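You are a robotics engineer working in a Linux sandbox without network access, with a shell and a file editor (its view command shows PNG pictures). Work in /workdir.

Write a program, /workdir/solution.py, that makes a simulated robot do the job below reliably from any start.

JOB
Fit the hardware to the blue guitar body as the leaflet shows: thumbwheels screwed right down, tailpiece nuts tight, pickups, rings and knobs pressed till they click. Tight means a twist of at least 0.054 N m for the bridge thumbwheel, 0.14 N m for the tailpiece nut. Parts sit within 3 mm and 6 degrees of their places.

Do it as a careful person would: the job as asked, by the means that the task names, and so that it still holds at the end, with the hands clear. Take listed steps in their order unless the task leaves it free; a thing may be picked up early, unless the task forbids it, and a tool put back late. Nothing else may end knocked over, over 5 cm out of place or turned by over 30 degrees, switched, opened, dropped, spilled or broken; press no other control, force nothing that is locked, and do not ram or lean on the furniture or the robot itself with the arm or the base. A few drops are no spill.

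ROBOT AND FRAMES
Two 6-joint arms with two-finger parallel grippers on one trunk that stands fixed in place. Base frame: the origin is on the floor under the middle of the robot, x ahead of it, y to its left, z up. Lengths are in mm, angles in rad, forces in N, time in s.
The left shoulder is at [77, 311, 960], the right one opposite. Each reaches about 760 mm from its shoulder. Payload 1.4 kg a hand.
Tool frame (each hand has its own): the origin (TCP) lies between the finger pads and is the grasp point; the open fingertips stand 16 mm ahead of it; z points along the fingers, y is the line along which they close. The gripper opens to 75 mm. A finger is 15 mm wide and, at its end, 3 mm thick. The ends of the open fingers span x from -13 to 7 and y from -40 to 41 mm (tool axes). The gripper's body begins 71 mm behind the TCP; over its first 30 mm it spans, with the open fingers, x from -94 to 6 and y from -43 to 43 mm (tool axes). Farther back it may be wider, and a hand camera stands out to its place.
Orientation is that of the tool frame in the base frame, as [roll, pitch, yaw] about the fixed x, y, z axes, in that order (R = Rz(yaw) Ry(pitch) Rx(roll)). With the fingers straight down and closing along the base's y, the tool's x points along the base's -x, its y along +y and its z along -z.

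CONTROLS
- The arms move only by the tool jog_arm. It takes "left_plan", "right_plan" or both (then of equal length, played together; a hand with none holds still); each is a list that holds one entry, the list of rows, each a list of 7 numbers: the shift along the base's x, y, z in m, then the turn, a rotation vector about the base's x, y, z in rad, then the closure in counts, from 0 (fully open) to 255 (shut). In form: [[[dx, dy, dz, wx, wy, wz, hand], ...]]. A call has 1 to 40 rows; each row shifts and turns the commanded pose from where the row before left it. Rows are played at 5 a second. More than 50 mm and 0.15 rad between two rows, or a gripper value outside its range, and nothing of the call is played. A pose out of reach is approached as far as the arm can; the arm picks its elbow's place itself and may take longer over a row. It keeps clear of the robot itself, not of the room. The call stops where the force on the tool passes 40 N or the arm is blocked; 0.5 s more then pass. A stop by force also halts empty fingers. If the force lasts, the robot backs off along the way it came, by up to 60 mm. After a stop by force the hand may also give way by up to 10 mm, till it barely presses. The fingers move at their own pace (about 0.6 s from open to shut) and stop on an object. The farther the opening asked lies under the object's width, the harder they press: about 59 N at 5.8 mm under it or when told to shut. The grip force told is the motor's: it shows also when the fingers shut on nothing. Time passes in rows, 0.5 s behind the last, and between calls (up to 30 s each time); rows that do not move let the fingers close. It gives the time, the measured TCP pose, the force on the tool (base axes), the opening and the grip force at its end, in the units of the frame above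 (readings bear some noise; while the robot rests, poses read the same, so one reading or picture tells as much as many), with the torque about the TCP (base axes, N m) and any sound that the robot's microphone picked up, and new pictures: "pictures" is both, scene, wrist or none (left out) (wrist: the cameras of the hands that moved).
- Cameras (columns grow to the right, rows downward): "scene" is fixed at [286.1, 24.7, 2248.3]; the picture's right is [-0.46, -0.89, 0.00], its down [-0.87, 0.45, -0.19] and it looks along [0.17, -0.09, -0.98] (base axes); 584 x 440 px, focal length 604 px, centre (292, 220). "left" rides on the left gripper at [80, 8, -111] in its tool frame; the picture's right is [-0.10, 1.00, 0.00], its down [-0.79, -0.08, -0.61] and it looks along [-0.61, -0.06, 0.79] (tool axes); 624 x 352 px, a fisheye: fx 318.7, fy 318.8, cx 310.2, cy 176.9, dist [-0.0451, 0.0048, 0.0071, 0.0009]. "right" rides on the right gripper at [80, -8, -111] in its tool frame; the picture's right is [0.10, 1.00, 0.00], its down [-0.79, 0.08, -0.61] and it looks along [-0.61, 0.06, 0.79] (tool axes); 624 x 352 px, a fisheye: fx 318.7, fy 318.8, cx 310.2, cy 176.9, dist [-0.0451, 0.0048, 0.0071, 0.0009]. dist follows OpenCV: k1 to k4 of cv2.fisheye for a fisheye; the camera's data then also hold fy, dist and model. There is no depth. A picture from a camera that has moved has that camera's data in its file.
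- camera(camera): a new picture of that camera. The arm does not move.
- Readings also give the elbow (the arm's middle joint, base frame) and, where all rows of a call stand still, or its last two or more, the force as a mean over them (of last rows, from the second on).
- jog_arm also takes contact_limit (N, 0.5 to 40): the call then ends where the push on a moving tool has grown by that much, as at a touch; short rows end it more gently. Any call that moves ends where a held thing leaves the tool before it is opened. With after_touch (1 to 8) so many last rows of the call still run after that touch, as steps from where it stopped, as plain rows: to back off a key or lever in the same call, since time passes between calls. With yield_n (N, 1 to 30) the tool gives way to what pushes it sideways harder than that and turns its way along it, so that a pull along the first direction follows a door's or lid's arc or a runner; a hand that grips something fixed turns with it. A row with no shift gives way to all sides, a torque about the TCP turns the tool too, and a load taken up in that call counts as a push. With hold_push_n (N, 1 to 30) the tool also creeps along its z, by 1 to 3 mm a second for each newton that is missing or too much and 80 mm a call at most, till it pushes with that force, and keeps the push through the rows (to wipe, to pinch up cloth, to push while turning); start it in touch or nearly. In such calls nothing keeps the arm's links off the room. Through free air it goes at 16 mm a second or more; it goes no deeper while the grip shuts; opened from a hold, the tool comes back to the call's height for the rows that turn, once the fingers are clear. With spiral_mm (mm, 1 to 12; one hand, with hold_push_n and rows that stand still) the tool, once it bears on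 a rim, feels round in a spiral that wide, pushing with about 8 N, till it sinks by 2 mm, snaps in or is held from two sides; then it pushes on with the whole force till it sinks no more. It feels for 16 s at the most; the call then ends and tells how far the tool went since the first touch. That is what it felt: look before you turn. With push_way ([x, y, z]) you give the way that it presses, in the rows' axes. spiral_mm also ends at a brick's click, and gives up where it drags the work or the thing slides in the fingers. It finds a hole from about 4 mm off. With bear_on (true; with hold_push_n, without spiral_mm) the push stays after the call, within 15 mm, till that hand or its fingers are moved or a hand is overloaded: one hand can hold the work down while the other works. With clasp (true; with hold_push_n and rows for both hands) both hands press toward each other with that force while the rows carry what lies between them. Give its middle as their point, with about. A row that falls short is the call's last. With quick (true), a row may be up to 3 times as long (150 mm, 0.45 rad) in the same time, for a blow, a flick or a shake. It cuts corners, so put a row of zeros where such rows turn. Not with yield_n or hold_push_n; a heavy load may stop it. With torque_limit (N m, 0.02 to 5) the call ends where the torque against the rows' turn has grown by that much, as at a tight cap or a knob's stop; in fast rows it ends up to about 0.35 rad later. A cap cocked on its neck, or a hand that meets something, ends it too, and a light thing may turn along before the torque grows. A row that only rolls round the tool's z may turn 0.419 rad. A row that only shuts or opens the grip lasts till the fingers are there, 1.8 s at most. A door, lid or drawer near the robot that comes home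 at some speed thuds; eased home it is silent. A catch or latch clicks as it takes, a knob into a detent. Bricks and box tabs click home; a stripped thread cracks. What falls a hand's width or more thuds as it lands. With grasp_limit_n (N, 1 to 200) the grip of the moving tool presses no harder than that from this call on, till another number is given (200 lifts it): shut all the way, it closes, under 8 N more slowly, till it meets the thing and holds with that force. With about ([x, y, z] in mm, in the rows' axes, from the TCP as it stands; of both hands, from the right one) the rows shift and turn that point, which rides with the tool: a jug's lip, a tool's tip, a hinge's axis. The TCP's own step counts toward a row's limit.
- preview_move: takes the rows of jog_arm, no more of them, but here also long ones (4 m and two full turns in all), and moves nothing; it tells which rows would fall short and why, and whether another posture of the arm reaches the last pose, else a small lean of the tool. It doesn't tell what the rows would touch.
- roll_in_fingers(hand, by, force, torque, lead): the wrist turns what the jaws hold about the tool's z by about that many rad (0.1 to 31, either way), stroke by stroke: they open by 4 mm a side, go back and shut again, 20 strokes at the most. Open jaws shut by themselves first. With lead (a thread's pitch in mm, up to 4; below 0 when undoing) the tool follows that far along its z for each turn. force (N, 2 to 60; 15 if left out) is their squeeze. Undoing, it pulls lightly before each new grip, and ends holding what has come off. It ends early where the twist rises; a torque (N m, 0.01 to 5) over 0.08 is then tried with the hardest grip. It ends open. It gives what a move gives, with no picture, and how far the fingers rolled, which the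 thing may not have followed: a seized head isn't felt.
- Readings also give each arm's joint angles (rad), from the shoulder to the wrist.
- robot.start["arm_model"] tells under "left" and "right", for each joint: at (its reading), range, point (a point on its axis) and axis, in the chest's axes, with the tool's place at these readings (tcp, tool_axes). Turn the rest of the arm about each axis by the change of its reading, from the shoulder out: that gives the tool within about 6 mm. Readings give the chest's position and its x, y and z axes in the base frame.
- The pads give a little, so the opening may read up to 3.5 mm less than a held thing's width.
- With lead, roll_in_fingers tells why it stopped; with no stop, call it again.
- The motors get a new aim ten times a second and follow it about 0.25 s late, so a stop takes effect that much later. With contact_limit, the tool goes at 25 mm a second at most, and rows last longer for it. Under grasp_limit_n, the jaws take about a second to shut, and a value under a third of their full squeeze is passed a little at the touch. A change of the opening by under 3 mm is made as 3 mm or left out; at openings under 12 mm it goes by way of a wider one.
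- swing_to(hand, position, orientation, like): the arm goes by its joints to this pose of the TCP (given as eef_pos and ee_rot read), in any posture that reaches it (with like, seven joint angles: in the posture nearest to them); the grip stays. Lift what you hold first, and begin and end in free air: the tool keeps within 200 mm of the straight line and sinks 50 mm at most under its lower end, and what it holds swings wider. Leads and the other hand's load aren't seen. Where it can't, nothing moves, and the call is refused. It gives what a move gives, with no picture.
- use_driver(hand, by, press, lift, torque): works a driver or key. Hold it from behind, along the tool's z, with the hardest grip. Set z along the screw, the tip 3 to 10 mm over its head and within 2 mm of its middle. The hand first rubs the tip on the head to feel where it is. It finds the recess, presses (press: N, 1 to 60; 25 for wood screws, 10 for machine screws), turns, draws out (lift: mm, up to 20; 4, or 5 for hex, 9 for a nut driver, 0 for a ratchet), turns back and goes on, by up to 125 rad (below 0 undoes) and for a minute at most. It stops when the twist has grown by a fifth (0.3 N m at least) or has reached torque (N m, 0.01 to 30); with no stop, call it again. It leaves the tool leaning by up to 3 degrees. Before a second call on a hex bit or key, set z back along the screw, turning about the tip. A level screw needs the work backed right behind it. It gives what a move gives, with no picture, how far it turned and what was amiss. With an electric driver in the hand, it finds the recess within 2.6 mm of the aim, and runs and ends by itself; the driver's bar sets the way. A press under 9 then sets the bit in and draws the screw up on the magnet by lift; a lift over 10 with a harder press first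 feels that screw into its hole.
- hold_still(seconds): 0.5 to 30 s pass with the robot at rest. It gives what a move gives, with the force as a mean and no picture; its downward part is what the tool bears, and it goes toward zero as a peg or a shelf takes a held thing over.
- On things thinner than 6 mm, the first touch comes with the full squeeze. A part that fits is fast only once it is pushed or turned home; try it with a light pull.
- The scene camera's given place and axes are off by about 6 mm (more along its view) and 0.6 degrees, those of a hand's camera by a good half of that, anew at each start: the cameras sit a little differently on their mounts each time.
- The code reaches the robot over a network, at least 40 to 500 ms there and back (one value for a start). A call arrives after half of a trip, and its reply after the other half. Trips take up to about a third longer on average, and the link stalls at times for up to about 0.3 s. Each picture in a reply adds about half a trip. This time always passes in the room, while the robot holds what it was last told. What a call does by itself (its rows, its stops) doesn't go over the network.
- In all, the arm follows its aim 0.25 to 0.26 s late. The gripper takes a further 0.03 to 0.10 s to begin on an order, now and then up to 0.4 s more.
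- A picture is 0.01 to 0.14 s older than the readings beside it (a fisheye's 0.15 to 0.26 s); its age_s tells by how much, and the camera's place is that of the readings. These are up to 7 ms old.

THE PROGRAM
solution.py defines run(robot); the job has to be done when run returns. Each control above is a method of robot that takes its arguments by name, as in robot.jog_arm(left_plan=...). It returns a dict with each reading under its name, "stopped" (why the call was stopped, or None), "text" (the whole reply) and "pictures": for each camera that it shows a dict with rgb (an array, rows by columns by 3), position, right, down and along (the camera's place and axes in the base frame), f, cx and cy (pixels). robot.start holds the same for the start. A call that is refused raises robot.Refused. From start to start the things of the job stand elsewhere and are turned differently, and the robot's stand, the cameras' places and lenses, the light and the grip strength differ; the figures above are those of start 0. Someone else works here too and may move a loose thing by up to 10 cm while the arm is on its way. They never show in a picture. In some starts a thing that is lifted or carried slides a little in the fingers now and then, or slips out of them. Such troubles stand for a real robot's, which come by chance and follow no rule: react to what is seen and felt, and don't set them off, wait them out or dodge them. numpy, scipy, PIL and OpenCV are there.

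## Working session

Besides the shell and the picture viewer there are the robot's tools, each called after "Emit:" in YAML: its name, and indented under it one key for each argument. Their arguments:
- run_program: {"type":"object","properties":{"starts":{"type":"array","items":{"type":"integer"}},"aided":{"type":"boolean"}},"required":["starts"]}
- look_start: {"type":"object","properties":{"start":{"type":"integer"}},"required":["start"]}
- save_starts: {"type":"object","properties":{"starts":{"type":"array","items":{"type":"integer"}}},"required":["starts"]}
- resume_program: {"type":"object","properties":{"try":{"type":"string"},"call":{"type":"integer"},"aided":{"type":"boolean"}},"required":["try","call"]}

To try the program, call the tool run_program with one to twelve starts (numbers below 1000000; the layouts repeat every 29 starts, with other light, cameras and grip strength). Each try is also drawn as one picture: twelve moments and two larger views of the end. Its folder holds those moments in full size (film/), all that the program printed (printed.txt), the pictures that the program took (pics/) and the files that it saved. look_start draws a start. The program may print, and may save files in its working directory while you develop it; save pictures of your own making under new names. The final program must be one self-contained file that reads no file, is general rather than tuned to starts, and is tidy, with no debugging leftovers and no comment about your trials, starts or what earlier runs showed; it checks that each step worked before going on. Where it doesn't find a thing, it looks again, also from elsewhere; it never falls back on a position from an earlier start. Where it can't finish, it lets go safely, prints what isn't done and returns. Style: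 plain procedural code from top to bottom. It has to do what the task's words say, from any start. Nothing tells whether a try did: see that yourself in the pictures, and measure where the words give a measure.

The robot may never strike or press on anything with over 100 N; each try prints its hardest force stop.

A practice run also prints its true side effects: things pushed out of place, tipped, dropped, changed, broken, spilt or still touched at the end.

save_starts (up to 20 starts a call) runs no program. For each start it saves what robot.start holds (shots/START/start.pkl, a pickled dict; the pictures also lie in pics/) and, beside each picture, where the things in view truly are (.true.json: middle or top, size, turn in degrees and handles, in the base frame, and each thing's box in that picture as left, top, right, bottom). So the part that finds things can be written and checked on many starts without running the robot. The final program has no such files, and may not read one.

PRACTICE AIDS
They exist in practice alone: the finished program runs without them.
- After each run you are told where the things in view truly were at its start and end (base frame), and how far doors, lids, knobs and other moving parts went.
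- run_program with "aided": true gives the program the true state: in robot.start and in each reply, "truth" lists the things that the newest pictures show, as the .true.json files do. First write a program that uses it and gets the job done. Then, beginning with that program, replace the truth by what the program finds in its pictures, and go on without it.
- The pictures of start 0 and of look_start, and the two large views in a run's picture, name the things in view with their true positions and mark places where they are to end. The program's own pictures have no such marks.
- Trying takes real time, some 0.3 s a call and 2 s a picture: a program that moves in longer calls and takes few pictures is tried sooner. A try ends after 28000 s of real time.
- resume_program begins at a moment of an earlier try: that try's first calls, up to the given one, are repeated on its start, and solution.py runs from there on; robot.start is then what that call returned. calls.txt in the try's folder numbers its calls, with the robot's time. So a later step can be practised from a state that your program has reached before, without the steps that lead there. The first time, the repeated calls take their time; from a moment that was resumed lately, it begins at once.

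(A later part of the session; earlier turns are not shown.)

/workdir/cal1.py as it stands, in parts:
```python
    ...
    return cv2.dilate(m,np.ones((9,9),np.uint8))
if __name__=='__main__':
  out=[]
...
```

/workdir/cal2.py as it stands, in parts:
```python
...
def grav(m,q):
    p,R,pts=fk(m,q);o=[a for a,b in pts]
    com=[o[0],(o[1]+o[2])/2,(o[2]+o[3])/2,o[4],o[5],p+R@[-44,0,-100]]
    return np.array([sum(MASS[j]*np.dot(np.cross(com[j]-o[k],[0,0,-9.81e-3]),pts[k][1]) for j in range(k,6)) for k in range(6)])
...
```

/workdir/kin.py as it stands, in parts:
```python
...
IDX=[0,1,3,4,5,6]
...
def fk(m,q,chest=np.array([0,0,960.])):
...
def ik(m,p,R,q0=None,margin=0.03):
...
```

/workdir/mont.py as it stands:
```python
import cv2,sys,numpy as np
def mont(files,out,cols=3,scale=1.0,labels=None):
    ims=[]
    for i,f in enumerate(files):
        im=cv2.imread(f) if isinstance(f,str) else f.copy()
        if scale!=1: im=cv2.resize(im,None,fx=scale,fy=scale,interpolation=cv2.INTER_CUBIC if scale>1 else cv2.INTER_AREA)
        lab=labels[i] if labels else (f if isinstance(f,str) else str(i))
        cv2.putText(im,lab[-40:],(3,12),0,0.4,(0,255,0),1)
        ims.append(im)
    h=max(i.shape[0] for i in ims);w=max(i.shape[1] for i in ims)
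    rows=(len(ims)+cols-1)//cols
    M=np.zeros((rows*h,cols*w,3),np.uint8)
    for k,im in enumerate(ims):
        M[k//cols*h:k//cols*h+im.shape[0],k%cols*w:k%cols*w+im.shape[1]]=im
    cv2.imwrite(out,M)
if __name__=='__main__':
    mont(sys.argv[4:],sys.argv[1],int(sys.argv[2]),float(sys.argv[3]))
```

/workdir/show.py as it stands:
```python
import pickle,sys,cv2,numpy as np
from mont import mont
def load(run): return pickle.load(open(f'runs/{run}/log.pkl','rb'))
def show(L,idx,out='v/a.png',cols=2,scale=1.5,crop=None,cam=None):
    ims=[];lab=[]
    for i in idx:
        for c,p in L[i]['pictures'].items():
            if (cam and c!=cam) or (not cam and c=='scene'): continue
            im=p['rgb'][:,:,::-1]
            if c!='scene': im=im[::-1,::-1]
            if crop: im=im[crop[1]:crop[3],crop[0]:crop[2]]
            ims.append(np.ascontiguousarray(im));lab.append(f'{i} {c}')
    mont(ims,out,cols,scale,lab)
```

```bash
cd /workdir; cat > cal3.py <<'EOF'
from kin import *
from show import load
import sys
sys.argv=sys.argv[:1]
from cal2 import grav
np.set_printoptions(precision=2,suppress=True,linewidth=190)
for s in(2,7,8,15):
    L=load(f'008_start{s}')
    for c,rg in(('left',range(2,29)),('right',range(34,61))):
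        m=L[0]['arm_model'][c];E=[];Dr=[];G=[]
        for i in rg:
            l=L[i];q=np.array(l[c+'_joint angles'])[IDX]
            qr,_=ik(m,np.array(l[c+'_eef_pos']),Rot.from_euler('xyz',l[c+'_ee_rot']).as_matrix(),q)
            qc,e=ik(m,*l['cmd'][c],q);qp,_=ik(m,*L[i-1]['cmd'][c],q)
            E.append(np.degrees(qc-qr));Dr.append(np.degrees(qc-qp));G.append(grav(m,q))
            if s==2 and c=='left': print(i,'err',E[-1],'move',Dr[-1],'g',G[-1][1:4],np.array(l['cmd'][c][0])-l[c+'_eef_pos'])
        E,Dr,G=map(np.array,(E,Dr,G));o=[]
        for j in range(6):
            k=np.abs(Dr[:,j])>4
            A=np.c_[np.ones(k.sum()),np.sign(Dr[k,j])];x=np.linalg.lstsq(A,E[k,j],rcond=None)[0];o.append(np.r_[x,np.std(E[k,j]-A@x)])
        o=np.array(o);print(s,c[0],'bias',o[:,0],'band',o[:,1],'sd',o[:,2])
EOF
python3 cal3.py
```

```text
2 err [-0.2   0.09 -0.08  0.21 -0.03 -0.17] move [ 61.1   24.89 -22.41  -1.94  -0.15  44.39] g [9.77 5.58 0.16] [-0.2  1.4 -0.1]
3 err [-0.47  0.26 -0.12 -0.07 -0.45 -0.46] move [ -9.08  11.53  -3.63 -17.88  -1.83  -7.66] g [11.39  5.81  0.49] [ 0.89  2.54 -1.37]
4 err [-0.02  0.21  0.72 -0.3   0.35 -0.5 ] move [ 17.85  14.32 -31.     2.58   3.45  -7.84] g [13.43  6.38  0.96] [-0.83  2.16 -5.43]
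5 err [-0.36 -0.31 -0.2   0.8  -0.35 -0.33] move [ -9.29 -16.8   32.46   4.09  -3.87  -3.35] g [10.98  5.64  0.31] [-1.29  2.23  3.16]
6 err [ 0.05 -0.    0.36  0.03  0.42  0.15] move [21.47 -2.95 -3.33 -4.58 14.23 48.4 ] g [11.05  6.1   0.67] [-0.94  1.69 -1.67]
7 err [-0.24  0.78 -0.71  0.11 -0.11  0.3 ] move [ -3.77   9.15 -10.88  -2.97  -2.52  47.84] g [12.21  6.25  0.81] [ 2.82  0.36 -2.92]
8 err [-0.35 -0.44  0.04 -0.18 -0.34 -0.21] move [-0.8  -1.27  2.2  -1.05 -0.27 -0.77] g [12.16  6.22  0.79] [2.02 1.36 3.88]
9 err [ 0.    0.46 -0.49  0.22 -0.19  0.06] move [ 0.8   1.26 -2.18  1.04  0.27  0.76] g [12.22  6.25  0.81] [ 0.32 -0.94 -1.52]
10 err [-0.05  0.52 -0.61  0.35  0.19  0.06] move [ 0.79  1.33 -2.33  1.12  0.27  0.75] g [12.38  6.25  0.81] [ 1.22  0.46 -1.62]
11 err [-0.43 -0.41 -0.15  0.   -0.17 -0.28] move [-0.79 -1.35  2.35 -1.13 -0.26 -0.75] g [12.29  6.22  0.79] [2.82 2.36 4.48]
12 err [-0.02 -0.2  -0.16  0.05 -0.15 -0.44] move [  0.67 -26.71  43.38 -16.49   0.83 -84.24] g [8.5  5.88 0.79] [ 0.87 -0.52  1.95]
13 err [-0.05  0.73 -1.07  0.44 -0.49  0.5 ] move [-16.89   8.74 -17.76  22.88  -2.79  15.44] g [9.4  5.68 0.35] [ 2.39 -2.31 -0.14]
14 err [ 0.12  0.06 -0.11 -0.14  0.17  0.18] move [ 17.28  -1.46   5.88 -26.43 -11.21  71.91] g [9.89 6.28 1.05] [ 0.6  -1.03  0.32]
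15 err [-0.22  0.38 -0.22  0.1  -0.46 -0.27] move [ -0.57   9.45 -10.55   3.02  -4.9   -4.09] g [11.09  6.26  0.99] [ 0.52  0.53 -1.74]
16 err [-0.23 -0.25  0.01 -0.24  0.17 -0.07] move [-15.7   -1.62  -7.1   29.85   7.87 -45.01] g [10.41  5.71  0.3 ] [1.83 1.6  1.4 ]
17 err [-0.23 -0.36  0.22 -0.24  0.09 -0.23] move [-1.04 -0.59  0.91 -0.31 -0.09 -1.04] g [10.35  5.71  0.3 ] [0.83 1.8  1.3 ]
18 err [ 0.25  0.07 -0.42 -0.13  0.19  0.3 ] move [ 1.05  0.58 -0.91  0.31  0.09  1.04] g [10.36  5.72  0.3 ] [ 1.93 -2.1   1.1 ]
19 err [ 0.13  0.47 -0.37 -0.04  0.2   0.31] move [ 1.03  0.62 -0.97  0.34  0.09  1.03] g [10.41  5.75  0.33] [ 1.33 -1.   -1.7 ]
20 err [-0.38 -0.04  0.11 -0.11  0.09 -0.2 ] move [-1.04 -0.62  0.97 -0.33 -0.09 -1.03] g [10.39  5.73  0.32] [ 1.03  2.8  -0.3 ]
21 err [-0.35  0.34 -0.08 -0.26 -0.53 -0.22] move [ -7.35   2.79   1.31 -24.17  -5.11 -96.25] g [11.3   6.33  0.96] [ 1.47  1.36 -2.17]
22 err [ 0.26 -0.1  -0.19  0.17  0.06  0.2 ] move [  9.16 -18.98  30.93  -7.89   2.96  83.66] g [8.32 5.87 0.83] [-0.1  -1.75  1.43]
23 err [ 0.07  0.44  0.39 -0.41 -0.22  0.13] move [  8.    42.75 -68.43  25.33   0.25  33.63] g [13.7   6.29  0.86] [-0.96 -1.   -5.6 ]
24 err [-0.16 -0.4   0.21  0.04  0.31 -0.41] move [-14.5  -22.27  30.8   -1.85   0.09 -91.59] g [11.29  6.06  0.63] [-0.05  2.51  2.12]
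25 err [ 0.09  0.51 -0.72  0.23  0.03  0.13] move [22.68  2.84  3.14 -1.6   3.91 73.43] g [11.31  5.85  0.5 ] [ 1.13 -1.73 -0.6 ]
26 err [-0.25  0.26 -0.31  0.21 -0.56 -0.64] move [-25.49  -4.37   7.44  -9.39 -10.58 -41.24] g [10.97  5.99  0.71] [ 0.63  0.73 -0.4 ]
27 err [-0.01 -0.2  -0.68  0.58  0.32 -0.03] move [ 4.66 -1.76 -9.84 28.01  9.21  6.97] g [10.39  5.58  0.14] [0.9 0.8 4.1]
28 err [-0.19  1.01 -1.49  0.88 -0.21 -0.08] move [-40.3   16.28 -16.19  -0.09  -0.    -0.  ] g [12.13  5.6   0.16] [ 1.   1.4 -1.1]
2 l bias [-0.11  0.17 -0.24  0.12 -0.02 -0.11] band [0.15 0.32 0.11 0.12 0.32 0.27] sd [0.13 0.27 0.53 0.33 0.24 0.17]
2 r bias [ 0.13  0.11 -0.36  0.07  0.13  0.11] band [0.17 0.4  0.3  0.35 0.24 0.35] sd [0.14 0.27 0.47 0.25 0.11 0.16]
7 l bias [-0.06 -0.14  0.29 -0.38 -0.09 -0.03] band [0.09 0.34 0.25 0.22 0.23 0.18] sd [0.18 0.34 0.53 0.24 0.12 0.16]
7 r bias [ 0.07 -0.06  0.13 -0.17  0.06  0.17] band [0.12 0.38 0.19 0.32 0.24 0.33] sd [0.1  0.31 0.6  0.27 0.14 0.17]
8 l bias [ 0.03 -0.05 -0.04  0.08  0.08 -0.02] band [0.13 0.48 0.3  0.35 0.23 0.25] sd [0.11 0.19 0.34 0.28 0.15 0.13]
8 r bias [ 0.13  0.02 -0.02  0.04  0.01 -0.05] band [0.17 0.48 0.34 0.17 0.3  0.34] sd [0.11 0.2  0.33 0.23 0.19 0.14]
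15 l bias [ 0.04  0.26 -0.36  0.    0.05  0.1 ] band [0.12 0.36 0.35 0.37 0.26 0.31] sd [0.11 0.35 0.58 0.4  0.18 0.17]
15 r bias [ 0.11  0.01  0.03 -0.22  0.06  0.04] band [0.04 0.43 0.34 0.25 0.21 0.19] sd [0.06 0.21 0.3  0.15 0.1  0.12]
```

```bash
cd /workdir; cat > cal4.py <<'EOF'
from kin import *
from show import load
np.set_printoptions(precision=2,suppress=True,linewidth=190)
for run in('008_start2','008_start7','008_start8','007_start1'):
    L=load(run)
    for c in('left','right'):
        m=L[0]['arm_model'][c];E=[];T=[]
        for i,l in enumerate(L):
            if i==0 or (L[i-1]['cmd'][c][0]==l['cmd'][c][0]).all(): continue
            if 'reach' in l['text'] or l['stopped']: break
            q=np.array(l[c+'_joint angles'])[IDX]
            qr,_=ik(m,np.array(l[c+'_eef_pos']),Rot.from_euler('xyz',l[c+'_ee_rot']).as_matrix(),q)
            qc,e=ik(m,*l['cmd'][c],q);p,R,pts=fk(m,qr)
            F=np.array(l.get(c+'_mean force',l[c+'_contact_force']));Mo=np.array(l[c+'_moment'])
            T.append([np.dot(a,np.cross((p-o)/1000,F)+Mo) for o,a in pts]);E.append(qc-qr)
        if len(E)<5: continue
        E,T=np.array(E),np.array(T);o=[]
        for j in range(6):
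            A=np.c_[np.ones(len(E)),E[:,j]];x=np.linalg.lstsq(A,T[:,j],rcond=None)[0];o.append(np.r_[x,np.std(T[:,j]-A@x),np.abs(E[:,j]).max()*57.3])
        o=np.array(o);print(run,c[0],len(E),'bias',o[:,0],'K',o[:,1],'sd',o[:,2],'maxdeg',o[:,3])
print(L[3]['text'])
EOF
python3 cal4.py
```

```text
008_start2 l 28 bias [-0.03  0.11  0.18  0.27 -0.01 -0.04] K [-27.03  50.76 -52.09   6.29   1.22 -10.7 ] sd [0.14 0.4  1.14 0.93 0.07 0.13] maxdeg [0.47 1.01 1.49 0.88 0.56 0.64]
008_start2 r 29 bias [ 0.07 -0.03 -0.24  0.06 -0.01  0.  ] K [-27.06  63.9  -85.2   93.18   6.83  -3.86] sd [0.19 0.4  1.13 1.   0.08 0.07] maxdeg [0.67 1.03 1.59 0.8  0.5  0.6 ]
008_start7 l 28 bias [ 0.01  0.27  0.42  0.44 -0.01  0.  ] K [-40.97  41.26 -62.22  67.91   0.62  -7.47] sd [0.19 0.45 1.11 0.91 0.08 0.08] maxdeg [0.5  0.83 1.11 0.89 0.43 0.54]
008_start7 r 29 bias [-0.    0.21  0.3   0.21  0.02  0.01] K [-65.73  34.82 -42.97  -4.69   9.68  -5.55] sd [0.21 0.45 1.05 0.87 0.08 0.08] maxdeg [0.37 0.74 1.23 1.66 0.44 0.84]
008_start8 l 28 bias [-0.01  0.2   0.1   0.21  0.01 -0.01] K [ -41.47   55.55 -107.4    74.05   -0.11   -0.89] sd [0.19 0.29 0.91 0.85 0.07 0.08] maxdeg [0.34 0.95 0.89 0.85 0.55 0.54]
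008_start8 r 29 bias [ 0.11  0.15  0.18  0.09 -0.    0.02] K [-42.25  22.76 -72.07  41.59  -0.31  -2.45] sd [0.2  0.24 0.63 0.59 0.1  0.06] maxdeg [0.44 1.01 0.93 0.75 0.64 0.62]Traceback (most recent call last):
  File "/workdir/cal4.py", line 9, in <module>
    if i==0 or (L[i-1]['cmd'][c][0]==l['cmd'][c][0]).all(): continue
                ~~~~~~^^^^^^^
KeyError: 'cmd'
```

```bash
mkdir -p /workdir/src; cd /workdir; python3 - <<'EOF'
import pickle,numpy as np
M,basis,_=pickle.load(open('ba3.pkl','rb'))
print(np.round(M['out'],1).tolist()); print(M['cav'],M['poc'],M['pins'],M['pk']); print(basis[0][-1],len(basis[1]))
from show import *
L=load('008_start2'); print(L[3]['text']); p=L[3]['pictures']['left']; print({k:v for k,v in p.items() if k!='rgb'})
EOF
```

```text
[[26.7, -190.4], [32.0, -188.7], [35.9, -183.6], [38.7, -176.7], [43.2, -172.8], [48.5, -172.4], [58.6, -175.6], [71.4, -183.0], [84.1, -192.4], [93.9, -204.1], [102.3, -215.2], [108.8, -220.5], [114.2, -213.4], [120.0, -195.1], [123.9, -173.2], [126.0, -147.8], [122.8, -126.0], [115.4, -106.2], [107.3, -84.4], [104.1, -64.9], [107.1, -49.3], [114.7, -32.9], [126.0, -14.3], [137.5, 7.3], [146.5, 32.9], [155.8, 61.8], [160.2, 83.1], [161.4, 104.5], [157.3, 125.5], [148.8, 146.6], [136.0, 168.4], [119.6, 188.1], [102.6, 201.7], [84.1, 209.9], [61.1, 215.0], [32.4, 217.4], [-3.6, 217.7], [-39.6, 217.0], [-68.3, 213.8], [-87.8, 208.8], [-106.1, 199.7], [-121.8, 186.0], [-137.9, 165.9], [-150.6, 143.4], [-158.6, 122.0], [-161.7, 97.4], [-158.5, 72.4], [-151.7, 47.1], [-143.2, 22.0], [-134.1, 0.5], [-121.5, -19.0], [-109.4, -37.7], [-103.3, -52.3], [-102.0, -66.7], [-105.0, -82.7], [-112.0, -102.8], [-117.5, -122.6], [-118.5, -144.2], [-117.4, -165.9], [-114.5, -182.2], [-110.2, -189.8], [-103.4, -187.3], [-90.9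, -175.9], [-75.5, -164.5], [-59.2, -158.3], [-47.0, -156.6], [-39.1, -160.3], [-35.9, -171.2], [-34.1, -182.9], [-31.2, -188.3], [-27.4, -191.1]]
[ 13.57466466 -81.99816635  19.70307974  35.76580063] [-120.55906617  -27.19655292   26.86730983] [[  41.74600046  109.31915397]
 [ -40.96918255  109.28253182]
 [  37.58963353   61.81994251]
 [ -37.01324547   61.85109949]
 [ -78.27026272  159.76269317]
 [ -83.42873378   58.92586913]
 [-127.89463381  139.54257368]
 [-133.9699643    84.14672137]] [[ 3.93419239 28.71447686  5.31148505  5.46788938]
 [ 2.48123401 21.68354103  4.21001477  4.20725963]
 [ 2.71222774 13.12852023  5.02653766  2.        ]]
1327.140753740124 332
time: 7.2
left_eef_pos: [491.2, 242.6, 862.9]
left_ee_rot: [-3.14, 0.177, 2.878]
left_contact_force: [-2.1, -0.6, 0.3]
left_mean force: [-1.28, -0.23, -0.24]
left_moment: [0.03, 0.03, -0.02]
left_width: 75.0
left_grip_force: 0.0
left_joint angles: [0.136, 0.7, 0.0, 1.332, 0.935, 1.546, -0.126]
left_elbow: [247.9, 273.9, 1162.0]
right_eef_pos: [329.1, -379.5, 970.3]
right_ee_rot: [3.141, 0.005, 2.855]
right_contact_force: [-1.4, 0.0, -0.9]
right_mean force: [-1.83, -0.01, -0.62]
right_moment: [-0.01, 0.0, 0.0]
right_width: 75.0
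right_grip_force: 0.1
right_joint angles: [-0.288, 0.195, 0.0, 1.648, 1.292, 1.571, -0.002]
right_elbow: [128.0, -320.1, 1219.0]
left joints allow a turn about the tool's z of: [1.92, -2.269]
chest position: [-0.1, -0.0, 960.1]
chest axes: [[1.0, 0.0, 0.0], [0.0, 1.0, 0.0], [0.0, 0.0, 1.0]]
{'position': array([398.5, 276.2, 957.3]), 'right': array([0.3519, 0.936 , 0.015 ]), 'down': array([ 0.6249, -0.2468,  0.7407]), 'along': array([ 0.697 , -0.2512, -0.6717]), 'f': 318.7, 'cx': 310.2, 'cy': 176.9, 'fy': 318.8, 'dist': array([-0.0451,  0.0048,  0.0071,  0.0009]), 'model': 'fisheye', 'age_s': 0.22}
```

```bash
cd /workdir; cat > src/a_base.py <<'EOF'
"""Fits the hardware to the guitar body.

The arms are soft and their readings are off by degrees, so every part is guided by the hand cameras: edge
models of the body and of the parts are fitted to the pictures, and a Kalman filter learns the arms' errors
from these fits. Poses are 4 x 4 matrices, lengths mm, angles rad.
"""
import cv2
import numpy as np
from scipy.interpolate import CubicSpline
from scipy.spatial.transform import Rotation

UP = np.array([0.0, 0.0, 1.0])
DEG = np.pi / 180


# ---------------------------------------------------------------- geometry

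def pose(place=(0, 0, 0), turn=(0, 0, 0)):
    T = np.eye(4)
    T[:3, :3] = cv2.Rodrigues(np.array(turn, float))[0]
    T[:3, 3] = place
    return T


def twist(d):
    return pose(d[:3], d[3:])


def untwist(T):
    return np.r_[T[:3, 3], Rotation.from_matrix(T[:3, :3]).as_rotvec()]


def inverse(T):
    out = np.eye(4)
    out[:3, :3] = T[:3, :3].T
    out[:3, 3] = -T[:3, 3] @ T[:3, :3]
    return out


def carry(T, points):
    return np.asarray(points, float) @ T[:3, :3].T + T[:3, 3]


def shifted(T, by):
    return pose(by) @ T


def step_between(A, B):
    """Shift and turn, in the base's axes, that take pose A to pose B."""
    return np.r_[B[:3, 3] - A[:3, 3], Rotation.from_matrix(B[:3, :3] @ A[:3, :3].T).as_rotvec()]


def stepped(A, d):
    out = pose(turn=d[3:]) @ A
    out[:3, 3] = A[:3, 3] + d[:3]
    return out


def heading(T):
    return np.arctan2(T[1, 0], T[0, 0])


def wrapped(angle, period=2 * np.pi):
    return (angle + period / 2) % period - period / 2


def unit(v):
    return v / (np.linalg.norm(v, axis=-1, keepdims=True) + 1e-12)


def hand_pose(place, yaw, lean):
    """Fingers down, leaning by `lean` toward the direction `yaw` and closing across that direction."""
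    return pose(place, (0, 0, yaw)) @ pose(turn=(0, np.pi - lean, 0))


# ---------------------------------------------------------------- cameras

def pixels(picture, points):
    """Pixels of points given in the camera's frame."""
    x, y, z = np.moveaxis(points, -1, 0)
    if 'dist' not in picture:
        return np.stack([picture['cx'] + picture['f'] * x / z, picture['cy'] + picture['f'] * y / z], -1)
    radius = np.hypot(x, y) + 1e-9
    angle = np.arctan2(radius, z)
    gain = angle * np.polyval(np.r_[picture['dist'][::-1], 1], angle ** 2) / radius
    return np.stack([picture['cx'] + picture['f'] * x * gain, picture['cy'] + picture['fy'] * y * gain], -1)


def stated_camera(picture):
    u, _, v = np.linalg.svd(np.array([picture['right'], picture['down'], picture['along']]).T)
    T = pose(picture['position'])
    T[:3, :3] = u @ v
    return T


def sample(image, uv):
    flat = uv.reshape(-1, uv.shape[-2], 2).astype(np.float32)
    values = cv2.remap(image, flat[..., 0], flat[..., 1], cv2.INTER_CUBIC, borderMode=cv2.BORDER_REPLICATE)
    return values.reshape(uv.shape[:-1] + image.shape[2:])


def in_view(picture, uv):
    """Which pixels lie inside the picture and are not hidden by the hand."""
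    rows, columns = picture['rgb'].shape[:2]
    u, v = np.moveaxis(np.round(uv).astype(int), -1, 0)
    inside = (u > 3) & (u < columns - 4) & (v > 3) & (v < rows - 4)
    if 'hidden' in picture:
        inside &= picture['hidden'][v.clip(0, rows - 1), u.clip(0, columns - 1)] == 0
    return inside
EOF
cat > src/b_arm.py <<'EOF'


# ---------------------------------------------------------------- the arms' geometry and errors

JOINTS = [0, 1, 3, 4, 5, 6]
EASY_POSTURE = np.array([0.0, 0.8, 1.2, 1.1, 1.57, 0.0])
LINK_KG = np.array([0.0, 1.3, 1.0, 0.4, 0.4, 0.9])
STIFFNESS = np.array([80.0, 80.0, 80.0, 10.0, 10.0, 10.0])      # N m per rad
FRICTION = np.array([0.14, 0.4, 0.3, 0.3, 0.25, 0.25]) * DEG    # how far a joint trails its command
BACKLASH = np.array([0.14, 0.03, 0.02, 0.05, 0.06, 0.03]) * DEG

# The filter's state: for each arm six joint offsets, three sags under load and six local errors;
# then the pose errors of the body and of the part in work.
ARM_SPREAD = np.r_[0.7, 0.8, 0.8, 3, 3, 3, 0.06, 0.15, 0.5, 0.06, 0.06, 0.06, 0.2, 0.25, 0.2] * DEG
ARM_SLOT = {'left': 0, 'right': 15}
BODY_SLOT, PART_SLOT, STATES = 30, 36, 42


def chain(arm, q):
    """The tool's pose for these joint angles, with each joint's place and axis."""
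    T, points, axes = pose(arm['chest']), [], []
    for point, axis, angle in zip(arm['points'], arm['axes'], q - arm['zero']):
        points.append(T[:3, :3] @ point + T[:3, 3])
        axes.append(T[:3, :3] @ axis)
        joint = pose(turn=axis * angle)
        joint[:3, 3] = point - joint[:3, :3] @ point
        T = T @ joint
    return T @ arm['flange'], np.array(points), np.array(axes)


def jacobian(arm, q):
    T, points, axes = chain(arm, q)
    return T, np.c_[np.cross(axes, T[:3, 3] - points), axes].T


def joints_for(arm, goal, q=EASY_POSTURE):
    """Joint angles for a pose, and by how much they miss it."""
    weight = np.array([1, 1, 1, 200, 200, 200.0])
    for _ in range(30):
        T, J = jacobian(arm, q)
        miss, J = step_between(T, goal) * weight, J * weight[:, None]
        if np.linalg.norm(miss) < 0.01:
            break
        change = np.linalg.solve(J.T @ J + np.eye(6), J.T @ miss)
        q = np.clip(q + change * min(1, 0.4 / np.abs(change).max()), *arm['range'])
    return q, np.linalg.norm(miss)


def weight_torques(arm, q):
    T, points, axes = chain(arm, q)
    middles = np.array([points[0], points[1:3].mean(0), points[2:4].mean(0), points[4], points[5],
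                        carry(T, (-44, 0, -100))])
    return np.array([np.cross(middles[k:] - points[k], -9.81e-3 * UP) @ axes[k] @ LINK_KG[k:] for k in (1, 2, 3)])


def error_terms(arm, q):
    """The matrix that turns an arm's part of the filter state into errors of its joints."""
    sag = np.zeros((6, 3))
    sag[1:4] = np.diag(weight_torques(arm, q) - (11.0, 6.0, 0.6))
    return np.c_[np.eye(6), sag, np.eye(6)]


def joint_errors(arm, q):
    return error_terms(arm, q) @ arm['world']['state'][arm['slot']]


def true_joints(arm):
    return arm['links'] + joint_errors(arm, arm['q'])


def tool(arm):
    """Where the tool truly is, as far as is known."""
    return chain(arm, true_joints(arm))[0]


def readings_for(arm, goal, q=None):
    """The joint readings at which the tool truly has this pose, and the miss."""
    q, miss = joints_for(arm, goal, arm['q'] if q is None else q)
    return q - joint_errors(arm, q), miss


def within_reach(arm, goal, spare=0.05):
    q, miss = readings_for(arm, goal, EASY_POSTURE)
    return miss < 0.5 and (q > arm['range'][0] + spare).all() and (q < arm['range'][1] - spare).all()


def read_pose(reply, hand):
    return pose(reply[hand + '_eef_pos'], Rotation.from_euler('xyz', reply[hand + '_ee_rot']).as_rotvec())


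def new_arm(world, hand):
    start = world['robot'].start
    model = start['arm_model'][hand]
    u, _, v = np.linalg.svd(np.array(model['tool_axes']).T)
    flange = pose(model['tcp'])
    flange[:3, :3] = u @ v
    limits = np.array(model['range'])[JOINTS].T
    limits[0, 2] = 0.3
    arm = dict(world=world, hand=hand, slot=slice(ARM_SLOT[hand], ARM_SLOT[hand] + 15), flange=flange,
               chest=np.array(start['chest position']), zero=np.array(model['at'])[JOINTS], range=limits,
               points=np.array(model['point'])[JOINTS], axes=unit(np.array(model['axis'])[JOINTS]),
               command=read_pose(start, hand), grip=0, held=None, picture=None, reply=start,
               width=start[hand + '_width'], lead=np.array([-FRICTION, FRICTION]))
    arm['q'] = arm['links'] = joints_for(arm, arm['command'], arm['zero'])[0]
    arm['mount'] = inverse(arm['command']) @ stated_camera(start['pictures'][hand])
    return arm


def take_reply(arm, reply):
    """Books a reply's readings. The farther the arm went, the less its local errors are known."""
    world, hand = arm['world'], arm['hand']
    q = joints_for(arm, read_pose(reply, hand), np.array(reply[hand + '_joint angles'])[JOINTS])[0]
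    kept = np.exp(-np.linalg.norm(q - arm['q']) / 0.8)
    local = np.arange(arm['slot'].stop - 6, arm['slot'].stop)
    world['state'][local] *= kept
    world['spread'][local] *= kept
    world['spread'][:, local] *= kept
    world['spread'][local, local] += (1 - kept ** 2) * ARM_SPREAD[9:] ** 2
    world['spread'][local, local] += (0.4 * np.minimum(np.abs(q - arm['q']), BACKLASH + 0.02 * DEG)) ** 2
    arm.update(q=q, links=np.clip(arm['links'], q - BACKLASH, q + BACKLASH), reply=reply,
               width=reply[hand + '_width'], picture=reply.get('pictures', {}).get(hand))
    return reply


# ---------------------------------------------------------------- moving

def play(arm, commands, picture=False, grips=None, **options):
    """Sends one row for each commanded pose."""
    grips = [arm['grip']] * len(commands) if grips is None else grips
    rows = []
    for command, grip in zip(commands, grips):
        d = step_between(arm['command'], command)
        rows.append([float(v) for v in np.r_[d[:3] / 1000, d[3:]]] + [int(grip)])
        arm.update(command=command, grip=grip)
    for first in range(0, len(rows), 40):
        pictures = 'wrist' if picture and first + 40 >= len(rows) else 'none'
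        plan = {arm['hand'] + '_plan': [rows[first:first + 40]]}
        reply = take_reply(arm, arm['world']['robot'].jog_arm(**plan, pictures=pictures, **options))
        if reply['stopped']:
            arm['command'] = read_pose(reply, arm['hand'])
            break
    return reply


def line(start, end, stride=35.0):
    d = step_between(start, end)
    count = int(max(np.linalg.norm(d[:3]) / stride, np.linalg.norm(d[3:]) / 0.13)) + 1
    return [stepped(start, d * (k + 1) / count) for k in range(count)]


def command_for(arm, goal):
    return chain(arm, readings_for(arm, goal)[0])[0]


def move(arm, *goals, stride=35.0, picture=False, **options):
    """Goes through true poses along straight lines."""
    commands = [arm['command']]
    for goal in goals:
        commands += line(commands[-1], command_for(arm, goal), stride)
    return play(arm, commands[1:] + commands[-1:] * picture, picture, **options)


def set_jaws(arm, opening, picture=False, **options):
    grip = round(255 * np.clip(1 - opening / 75, 0, 1))
    return play(arm, [arm['command']] * 2, picture, [grip] * 2, **options)
EOF
cat > src/c_see.py <<'EOF'


# ---------------------------------------------------------------- edge models
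# An edge model is a function of the camera's place in a thing's frame. It gives rows of: point (3),
# direction along the edge (3), direction across it (3) and the colour channel that rises across it.

ANY, BINDING, CAVITY, METAL, BRIGHT = range(5)
CHANNELS = np.array([[0, 0, 0], [0.6, 0.3, -0.1], [0.6, -0.3, -0.7], [1, 0, -1], [1 / 3] * 3], np.float32)

# The body's frame lies in its top face; y runs from the neck to the tail.
OUTLINE = np.array([
    OUTLINE_POINTS])
BRIDGE_CAVITY, NECK_CAVITY = np.array([0.0, 13.6, 0.0]), np.array([0.0, -82.0, 0.0])
STUDS = np.array([[41.6, 109.3, 0.0], [-41.1, 109.3, 0.0]])
POSTS = np.array([[37.5, 61.85, 0.0], [-37.1, 61.85, 0.0]])
POTS = np.array([[-78.3, 159.8, 0.0], [-127.9, 139.5, 0.0], [-83.4, 58.9, 0.0], [-134.0, 84.15, 0.0]])
STUD_TOP, POST_TOP, POT_TOP = 28.7, 21.7, 13.1
TABLE_Z, TRAY_Z, BODY_Z = 740.0, 746.0, 785.3

# A finger's outline as its camera sees it: x, distance from the pad's face and z, in the tool's frame.
FINGER = np.array([(8.14, 21.8, -52.32), (6.31, 7.18, -12.19), (6.09, 2.5, 14.96), (5.34, 0.17, 15.95),
                   (-5.42, 0.18, 15.96), (-18.87, 0.15, 0.7), (-42.91, 1.76, -26.55)])


def edge_rows(points, along, across, channel):
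    return np.c_[points, np.broadcast_to(along, points.shape), np.broadcast_to(across, points.shape),
                 np.full(len(points), channel)]


def straight_edge(start, end, across, channel, count):
    start, end = np.array(start, float), np.array(end, float)
    share = (np.arange(count)[:, None] + 0.5) / count * 0.92 + 0.04
    return edge_rows(start + share * (end - start), unit(end - start), across, channel)


def rim_edge(middle, radius, angles, channel):
    out = np.c_[np.cos(angles), np.sin(angles), 0 * angles]
    return edge_rows(middle + radius * out, np.cross(UP, out), -out, channel)


def flank_edges(foot, radius, low, high, eye, channel, count):
    """The two sides of an upright cylinder as seen from the eye."""
    away = foot[:2] - eye[:2]
    rows = []
    for side in (1, -1):
        angle = np.arctan2(away[1], away[0]) + side * (np.pi / 2 + np.arcsin(min(radius / np.hypot(*away), 1)))
        out = np.array([np.cos(angle), np.sin(angle), 0])
        rows.append(straight_edge(foot + radius * out + low * UP, foot + radius * out + high * UP, -out, channel, count))
    return np.vstack(rows)


def body_outline():
    length = np.r_[0, np.cumsum(np.linalg.norm(np.diff(OUTLINE, axis=0), axis=1))]
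    curve, at = CubicSpline(length, np.c_[OUTLINE, 0 * length]), np.arange(2, length[-1], 4.0)
    along = unit(curve(at, 1))
    return edge_rows(curve(at), along, np.cross(along, UP), BINDING)


BODY_OUTLINE = body_outline()


def body_edges(body, eye):
    """The outline, and those cavities and pins that are still bare."""
    rows = [BODY_OUTLINE, straight_edge((-27.2, -120.6, 0), (26.9, -120.6, 0), (0, -1, 0), CAVITY, 14)]
    rows += [straight_edge((x, -120.6, 0), (x, -185, 0), (-np.sign(x), 0, 0), CAVITY, 14) for x in (-27.2, 26.9)]

    def bare(place):
        return all(np.linalg.norm(place[:2] - covered[:2]) > 1 for covered in body['covered'])

    for middle in filter(bare, (BRIDGE_CAVITY, NECK_CAVITY)):
        for side in (1, -1):
            corner = side * np.array([35.77, 19.7, 0])
            rows.append(straight_edge(middle + corner, middle + corner * (-1, 1, 0), (0, -side, 0), CAVITY, 20))
            rows.append(straight_edge(middle + corner, middle + corner * (1, -1, 0), (-side, 0, 0), CAVITY, 12))
    for pins, radius, top in ((STUDS, 3.95, STUD_TOP), (POSTS, 2.5, POST_TOP), (POTS, 2.75, POT_TOP)):
        for foot in filter(bare, pins):
            away = np.arctan2(foot[1] - eye[1], foot[0] - eye[0])
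            rows.append(flank_edges(foot, radius, 0.45 * top, top - 1, eye, METAL, 6))
            rows.append(rim_edge(foot + top * UP, radius - 0.6, away + np.array([-0.4, 0, 0.4]), METAL))
    return np.vstack(rows)


def finger_edges(width):
    rows = []
    for side in (1, -1):
        corners = (FINGER + (0, width / 2, 0)) * (1, side, 1)
        for k, count in enumerate((10, 8, 1, 2, 10, 4) if width > 20 else (10, 8, 1)):
            rows.append(straight_edge(corners[k], corners[k + 1], (0, side if k < 2 else -side, 2 * (1 < k < 4)), BRIGHT, count))
    return np.vstack(rows)


# ---------------------------------------------------------------- fitting edge models to pictures

def find_edges(picture, camera, rows, reach):
    """Seeks each model edge within `reach` pixels. Gives the pixels, normals, weights and what is in view."""
    view = inverse(camera)
    points = carry(view, rows[:, :3])
    uv = pixels(picture, points)
    along = unit(pixels(picture, points + 0.1 * rows[:, 3:6] @ view[:3, :3].T) - uv)
    normal = along[:, ::-1] * (1, -1)
    normal *= np.sign(np.sum(normal * (pixels(picture, points + 0.1 * rows[:, 6:9] @ view[:3, :3].T) - uv), 1))[:, None]
    offsets = np.arange(-reach - 1, reach + 1.01, 0.5)
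    image = picture.setdefault('float', picture['rgb'].astype(np.float32))
    profile = sum(sample(image, (uv + a * along)[:, None] + offsets[:, None] * normal[:, None]) for a in (-1, 0, 1)) / 3
    rise, offsets = profile[:, 4:] - profile[:, :-4], offsets[2:-2]
    channel = rows[:, 9].astype(int)
    rise = np.where((channel == ANY)[:, None], np.linalg.norm(rise, axis=2), np.sum(rise * CHANNELS[channel][:, None], 2))
    best = np.argmax(np.minimum(rise, 40 + 0.2 * rise) * (1 - 0.3 * (offsets / reach) ** 2), 1)
    inner = best.clip(1, len(offsets) - 2)
    before, peak, after = (rise[np.arange(len(rows)), inner + k] for k in (-1, 0, 1))
    offset = offsets[inner] + 0.5 * np.clip(0.5 * (before - after) / np.minimum(before - 2 * peak + after, -1e-3), -1, 1)
    visible = in_view(picture, uv) & (points[:, 2] > 20)
    weight = visible * (best == inner) * (peak > 12) * np.minimum(peak / 40, 1)
    return uv + offset[:, None] * normal, normal, weight, visible


def edge_misses(picture, camera, rows, found, normal):
    """Each edge's miss in pixels, and its change with a shift and turn of the camera in the model's frame."""
    view = inverse(camera)
    points = carry(view, rows[:, :3])
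    uv = pixels(picture, points)
    slope = np.stack([np.sum((pixels(picture, points + 0.05 * axis) - uv) * normal, 1) / 0.05 for axis in view[:3, :3].T], 1)
    return np.sum((found - uv) * normal, 1), -np.c_[slope, np.cross(rows[:, :3], slope)]


def fit_edges(picture, model, camera, spread, start, reaches):
    """Fits the camera's pose in a model's frame, given a guess and the spread about it.

    Gives the change, what the edges tell about it, and the numbers of edges matched and in view.
    """
    prior, d = np.linalg.inv(spread), start.copy()
    for reach in reaches:
        rows = model((twist(d) @ camera)[:3, 3])
        found, normal, weight, visible = find_edges(picture, twist(d) @ camera, rows, reach)
        for k in range(3):
            miss, J = edge_misses(picture, twist(d) @ camera, rows, found, normal)
            trust = 2 * weight / (1 + (miss / max(0.7, reach / (2 + k))) ** 2) ** 2
            told = (J.T * trust) @ J
            d = untwist(twist(np.linalg.solve(told + prior, J.T @ (trust * miss) - prior @ d)) @ twist(d))
    return d, told, np.sum((weight > 0) * np.exp(-(miss / 1.2) ** 2)), visible.sum()


def calibrate_mount(arm, views):
    """Corrects the camera's place on the hand from pictures of the fingers at several openings."""
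    prior = np.diag([3.0 ** -2] * 3 + [0.005 ** -2] * 3)
    stated = mount = arm['mount']
    for reach in (18, 14, 10, 8, 6, 4, 3, 3, 3):
        lever = np.eye(6)
        lever[:3, 3:] = np.cross(np.eye(3), mount[:3, 3]).T
        told, pull = prior.copy(), prior @ step_between(mount, stated)
        for picture, width in views:
            rows = finger_edges(width)
            found, normal, weight, _ = find_edges(picture, mount, rows, reach)
            miss, J = edge_misses(picture, mount, rows, found, normal)
            J, trust = J @ np.linalg.inv(lever), 8 * weight / (1 + (3 * miss / reach) ** 2) ** 2
            told, pull = told + (J.T * trust) @ J, pull + J.T @ (trust * miss)
        mount = stepped(mount, np.linalg.solve(told, pull))
    arm['mount'] = mount


def hand_shadow(arm, picture):
    """The pixels that the fingers and their carriage hide."""
    shapes = [[(x, y, z) for x, z in ((6, -60), (20, -100)) for y in np.linspace(-65, 65, 9)]]
    for side in (1, -1):
        corners = np.r_[FINGER, [(-60, 1, -55), (8, 0, -60), (8, 30, -62)]]
        shapes.append((corners + (0, arm['width'] / 2, 0)) * (1, side, 1))
    hidden = np.zeros(picture['rgb'].shape[:2], np.uint8)
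    for shape in shapes:
        cv2.fillConvexPoly(hidden, cv2.convexHull(np.int32(np.round(pixels(picture, carry(inverse(arm['mount']), shape))))), 1)
    return cv2.dilate(hidden, cv2.getStructuringElement(cv2.MORPH_ELLIPSE, (9, 9)))


def picture_of(arm):
    """The hand camera's picture of this moment."""
    if arm['picture'] is None:
        arm['picture'] = arm['world']['robot'].camera(camera=arm['hand'])['pictures'][arm['hand']]
    if 'hidden' not in arm['picture']:
        arm['picture']['hidden'] = hand_shadow(arm, arm['picture'])
    return arm['picture']


# ---------------------------------------------------------------- the filter

def adjoint(T):
    """Carries a small shift and turn from T's frame into the frame that T is given in."""
    out = np.kron(np.eye(2), T[:3, :3])
    out[:3, 3:] = np.cross(T[:3, 3], T[:3, :3].T).T
    return out


def tool_change(arm):
    """How the tool's pose, in its own frame, changes with the filter state."""
    T, J = jacobian(arm, true_joints(arm))
    H = np.zeros((6, STATES))
    H[:, arm['slot']] = np.kron(np.eye(2), T[:3, :3].T) @ J @ error_terms(arm, arm['q'])
    return H


def reset_spread(world, thing, spread):
    slot = thing['slot']
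    world['spread'][slot] = world['spread'][:, slot] = 0
    world['spread'][slot, slot] = np.diag(np.square(spread))


def widen_spread(world, thing, spread):
    world['spread'][thing['slot'], thing['slot']] += np.diag(np.square(spread))


def track(arm, thing, tries=1, enough=0.5):
    """Finds a thing near its expected place in the hand's picture, and corrects what is known.

    Gives the share of its edges that matched, or 0 if it is not there.
    """
    world, picture = arm['world'], picture_of(arm)
    held = arm['held'] is thing
    hand = inverse(thing['pose']) if held else inverse(thing['pose']) @ tool(arm)
    camera = hand @ arm['mount']
    H = np.zeros((6, STATES)) if held else adjoint(hand) @ tool_change(arm)
    H[:, thing['slot']] = -np.eye(6)
    noise = adjoint(camera) @ np.diag([0.08 ** 2] * 3 + [0.0004 ** 2] * 3) @ adjoint(camera).T
    spread = H @ world['spread'] @ H.T + noise + np.diag([0.08 ** 2] * 3 + [0.0003 ** 2] * 3)

    def model(eye):
        return thing['edges'](thing, eye)

    rows = model(camera[:3, 3])
    found, normal, _, visible = find_edges(picture, camera, rows, 1)
    if visible.sum() < thing['fewest']:
        return 0
    J = edge_misses(picture, camera, rows, found, normal)[1][visible]
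    doubt = np.sqrt(np.percentile(np.sum(J @ spread * J, 1), 80))
    reaches = [r for r in (20, 14, 9, 6, 4) if r < min(2.5 * doubt + 4, thing['farthest'])] + [3, 2.5, 2.5]
    draws = np.random.default_rng(0).multivariate_normal(np.zeros(6), spread, tries, method='eigh')
    draws[0], best = 0, None
    for start in draws:
        d, told, matched, seen = fit_edges(picture, model, camera, spread, start, reaches)
        score = matched - 0.5 * d @ np.linalg.solve(spread, d)
        if best is None or score > best[0]:
            best = score, d, told, matched / max(seen, thing['fewest'])
        if best[3] > 0.8:
            break
    _, d, told, share = best
    if share < enough:
        return 0
    prior = np.linalg.inv(spread)
    gain = world['spread'] @ H.T @ prior
    world['state'] += gain @ d
    world['spread'] -= gain @ (spread - np.linalg.inv(prior + told)) @ gain.T
    world['spread'] = (world['spread'] + world['spread'].T) / 2
    for other in filter(None, (world['body'], world['part'])):
        other['pose'] = other['pose'] @ twist(world['state'][other['slot']])
    world['state'][BODY_SLOT:] = 0
    return share


def new_world(robot):
    spread = np.diag(np.r_[ARM_SPREAD, ARM_SPREAD, np.zeros(12)] ** 2)
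    body = dict(edges=body_edges, slot=slice(BODY_SLOT, BODY_SLOT + 6), covered=[], fewest=80, farthest=21, pose=None)
    world = dict(robot=robot, state=np.zeros(STATES), spread=spread, body=body, part=None)
    for hand in ARM_SLOT:
        world[hand] = new_arm(world, hand)
    return world
EOF
cat > build.py <<'EOF'
import sys,pickle,numpy as np,textwrap,base64,zlib,os
def core(parts=None):
    parts=parts or sorted(f for f in os.listdir('/workdir/src') if f.endswith('.py'))
    s=''.join(open('/workdir/src/'+f).read() for f in parts)
    if 'OUTLINE_POINTS' in s:
        M=pickle.load(open('/workdir/ba3.pkl','rb'))[0]
        t=textwrap.fill(' '.join('(%.1f,~%.1f),'%tuple(p) for p in M['out'])[:-1],112,subsequent_indent='    ').replace('~',' ')
        s=s.replace('OUTLINE_POINTS',t)
    return s
if __name__=='__main__':
    s=core();open('/workdir/lib.py','w').write(s)
    if len(sys.argv)>1:
        if sys.argv[1]!='final':
            s+='\n'+open('/workdir/dev.py').read()
            if len(sys.argv)>2: s+='\nSAVED=%r\n'%base64.b64encode(zlib.compress(open(sys.argv[2],'rb').read()))
            s+='\n'+open(sys.argv[1]).read()
        open('/workdir/solution.py','w').write(s)
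EOF
python3 build.py
cat > t1.py <<'EOF'
from lib import *
import pickle,types,time
np.set_printoptions(precision=2,suppress=True,linewidth=170)
mounts=pickle.load(open('fing.pkl','rb'))[1]
for s in(2,7,8,15):
    L=pickle.load(open(f'runs/008_start{s}/log.pkl','rb'))
    W=new_world(types.SimpleNamespace(start=L[0]));b=[t for l in L for t in l.get('truth',[]) if 'body' in t['name']][0]
    for c,ii in(('left',(29,30,31,32)),('right',(61,62,63,64))):
        calibrate_mount(W[c],[(L[i]['pictures'][c],L[i][c+'_width']) for i in ii])
        R,t=mounts[(s,c)];T=pose(t);T[:3,:3]=R;print(step_between(T,W[c]['mount'])*[1,1,1,57,57,57])
    W['body']['pose']=pose((b['centre'][0]+10,b['centre'][1]-10,BODY_Z));reset_spread(W,W['body'],[15,15,0.7,.002,.002,.03]);E=[]
    for i,l in enumerate(L[1:],1):
        c='left' if 2<=i<=33 else 'right';a=W[c];take_reply(a,l)
        if a['picture'] is None or i in(29,30,31,32,61,62,63,64):continue
        t0=time.time();before=inverse(W['body']['pose'])@tool(a);sh=track(a,W['body'],12);d=step_between(before,inverse(W['body']['pose'])@tool(a))*[1,1,1,57,57,57];E.append(d)
        if s==2 or sh<0.6:print(s,i,c,round(sh,2),d,round(time.time()-t0,2))
    print(s,'median innov',np.median(np.abs(E),0),untwist(W['body']['pose'])*[1,1,1,57,57,57],b['centre']);print(W['state'][:30].reshape(2,15)/DEG)
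EOF
python3 t1.py
```

```text
[-0.13 -0.03  0.15 -0.01  0.03 -0.01]
[-0.16 -0.   -0.09 -0.01  0.07  0.  ]
2 3 left 0.85 [  6.27 -10.03   6.66  -3.44  -4.2    0.98] 0.79
2 4 left 0.96 [-1.19 -1.31 -4.87  0.15  0.26 -0.02] 0.06
2 5 left 0.91 [ 1.6  -0.43 -1.57  0.02 -0.14  0.15] 0.05
2 6 left 0.95 [-0.99 -0.71 -1.06  0.06 -0.08 -0.08] 0.04
2 7 left 0.93 [ 0.61 -0.47 -0.31  0.04 -0.02  0.03] 0.04
2 9 left 0.92 [ 0.15  0.15 -0.17  0.12  0.01  0.05] 0.04
2 11 left 0.93 [ 0.11 -0.44  0.38 -0.04 -0.04 -0.03] 0.04
2 12 left 0.94 [-1.56  2.02 -1.95  0.1   0.3   0.07] 0.04
2 13 left 0.88 [-0.18 -0.17  0.3  -0.02 -0.01  0.07] 0.04
2 14 left 0.97 [-0.32 -0.38 -0.04  0.04  0.01  0.  ] 0.04
2 15 left 0.98 [-0.    0.14 -0.64  0.09  0.04  0.02] 0.04
2 16 left 0.89 [-0.08  0.6   0.17  0.03  0.06  0.16] 0.04
2 18 left 0.88 [ 0.1  -0.33  0.02  0.07 -0.07 -0.05] 0.04
2 20 left 0.88 [ 0.41 -0.37  0.27 -0.02 -0.13 -0.03] 0.05
2 21 left 0.89 [ 0.81  0.4  -0.38 -0.16  0.03 -0.02] 0.04
2 22 left 0.91 [-0.81  0.63 -0.69  0.22  0.06  0.13] 0.04
2 23 left 0 [0. 0. 0. 0. 0. 0.] 0.52
2 24 left 0.88 [ 0.57 -0.04  0.4  -0.24 -0.06  0.1 ] 0.04
2 25 left 0.96 [-0.18 -0.01 -0.94  0.23 -0.07  0.07] 0.04
2 26 left 0.86 [ 0.63  0.94  0.33 -0.01 -0.13  0.04] 0.04
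2 35 right 0.95 [ 14.38 -17.44   0.24  -2.97  -1.56   1.29] 0.08
2 36 right 0.97 [-0.71  0.96  0.48  0.22 -0.01  0.12] 0.05
2 37 right 0.95 [-0.5   1.58 -1.69 -0.02 -0.22 -0.04] 0.05
2 38 right 0.92 [ 2.24  0.82  0.75  0.63 -0.33  0.02] 0.04
2 39 right 0.91 [-1.26 -0.97 -1.08 -0.17  0.43  0.12] 0.04
2 41 right 0.92 [ 0.28  0.64  0.12  0.11 -0.07  0.08] 0.04
2 43 right 0.92 [ 0.19 -0.14 -0.12 -0.    0.01 -0.06] 0.04
2 44 right 0.97 [-0.2  -1.17 -0.14 -0.38 -0.07 -0.09] 0.04
2 45 right 0.98 [ 0.56  0.79 -0.14  0.19 -0.04  0.09] 0.05
2 46 right 0.95 [ 0.99 -0.2   0.62  0.18 -0.13 -0.17] 0.05
2 47 right 0.96 [-1.23 -0.67 -0.07 -0.33  0.09  0.09] 0.04
2 48 right 0.93 [ 0.44 -0.61  0.22  0.02 -0.01  0.16] 0.05
2 50 right 0.93 [-0.07  0.62 -0.58  0.04  0.01 -0.02] 0.04
2 52 right 0.93 [ 0.05  0.04  0.    0.04  0.05 -0.08] 0.04
2 53 right 0.97 [-0.77 -0.46 -0.14  0.13  0.16  0.11] 0.05
2 54 right 0.89 [ 1.53  1.07 -0.1   0.33 -0.25 -0.03] 0.05
2 55 right 0.92 [-0.53 -0.97  0.1  -0.24  0.1  -0.01] 0.05
2 56 right 0.97 [ 0.3  -0.08  0.02 -0.13 -0.16 -0.03] 0.05
2 57 right 0.96 [ 1.18  0.53  0.08  0.18 -0.29 -0.14] 0.05
2 58 right 0.97 [-0.72 -0.22 -0.47 -0.09  0.17  0.  ] 0.04
2 median innov [0.56 0.56 0.3  0.11 0.07 0.07] [623.21  28.42 785.07  -0.15   0.25  -1.99] [610.0, 51.0, 777.0]
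[[ 1.04 -0.11 -0.75 -3.52 -2.86  0.83  0.1   0.01  0.34 -0.01 -0.   -0.   -0.    0.   -0.  ]
 [-1.55 -0.22  0.03  0.78  2.5  -2.79  0.09  0.07  0.33  0.    0.    0.    0.    0.    0.  ]]
[-0.21 -0.18 -0.06 -0.03  0.11 -0.07]
[-0.07  0.06 -0.06  0.01  0.03  0.02]
7 median innov [0.47 0.43 0.26 0.07 0.1  0.05] [620.35  24.28 785.98   0.     0.19   1.44] [610.0, 0.0, 777.0]
[[-0.91 -0.43 -0.29  0.49  3.5  -3.39  0.06  0.16  0.07  0.01  0.    0.    0.    0.01  0.  ]
 [ 1.28 -0.14 -0.71 -2.59 -1.3   5.74  0.09 -0.03  0.2   0.    0.   -0.   -0.01  0.01  0.  ]]
[-0.23  0.13  0.22  0.03  0.07  0.05]
[-0.03 -0.1   0.03 -0.03  0.   -0.03]
8 median innov [0.36 0.4  0.3  0.09 0.06 0.06] [608.33 -86.42 785.83  -0.03   0.25   0.82] [610.0, -99.0, 777.0]
[[-1.35 -0.66  1.03  2.23  0.09 -1.85  0.08  0.1   0.19  0.    0.    0.    0.   -0.   -0.01]
 [ 0.03 -0.82  0.78 -0.44 -1.66  3.92  0.13 -0.01  0.06 -0.    0.    0.   -0.   -0.    0.  ]]
[-0.25 -0.14  0.01 -0.03  0.1  -0.04]
[-0.08  0.55 -0.19  0.13  0.06  0.17]
15 median innov [0.45 0.39 0.27 0.13 0.08 0.07] [616.08  12.07 785.12  -0.12   0.3    1.19] [610.0, 0.0, 777.0]
[[-1.72 -0.26  0.11  0.91 -0.86  2.61  0.08  0.03  0.03  0.    0.    0.    0.    0.01  0.  ]
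 [ 1.21 -0.46 -0.01 -2.03  0.53 -2.55  0.11 -0.06  0.17 -0.01 -0.   -0.   -0.01 -0.01  0.01]]
```

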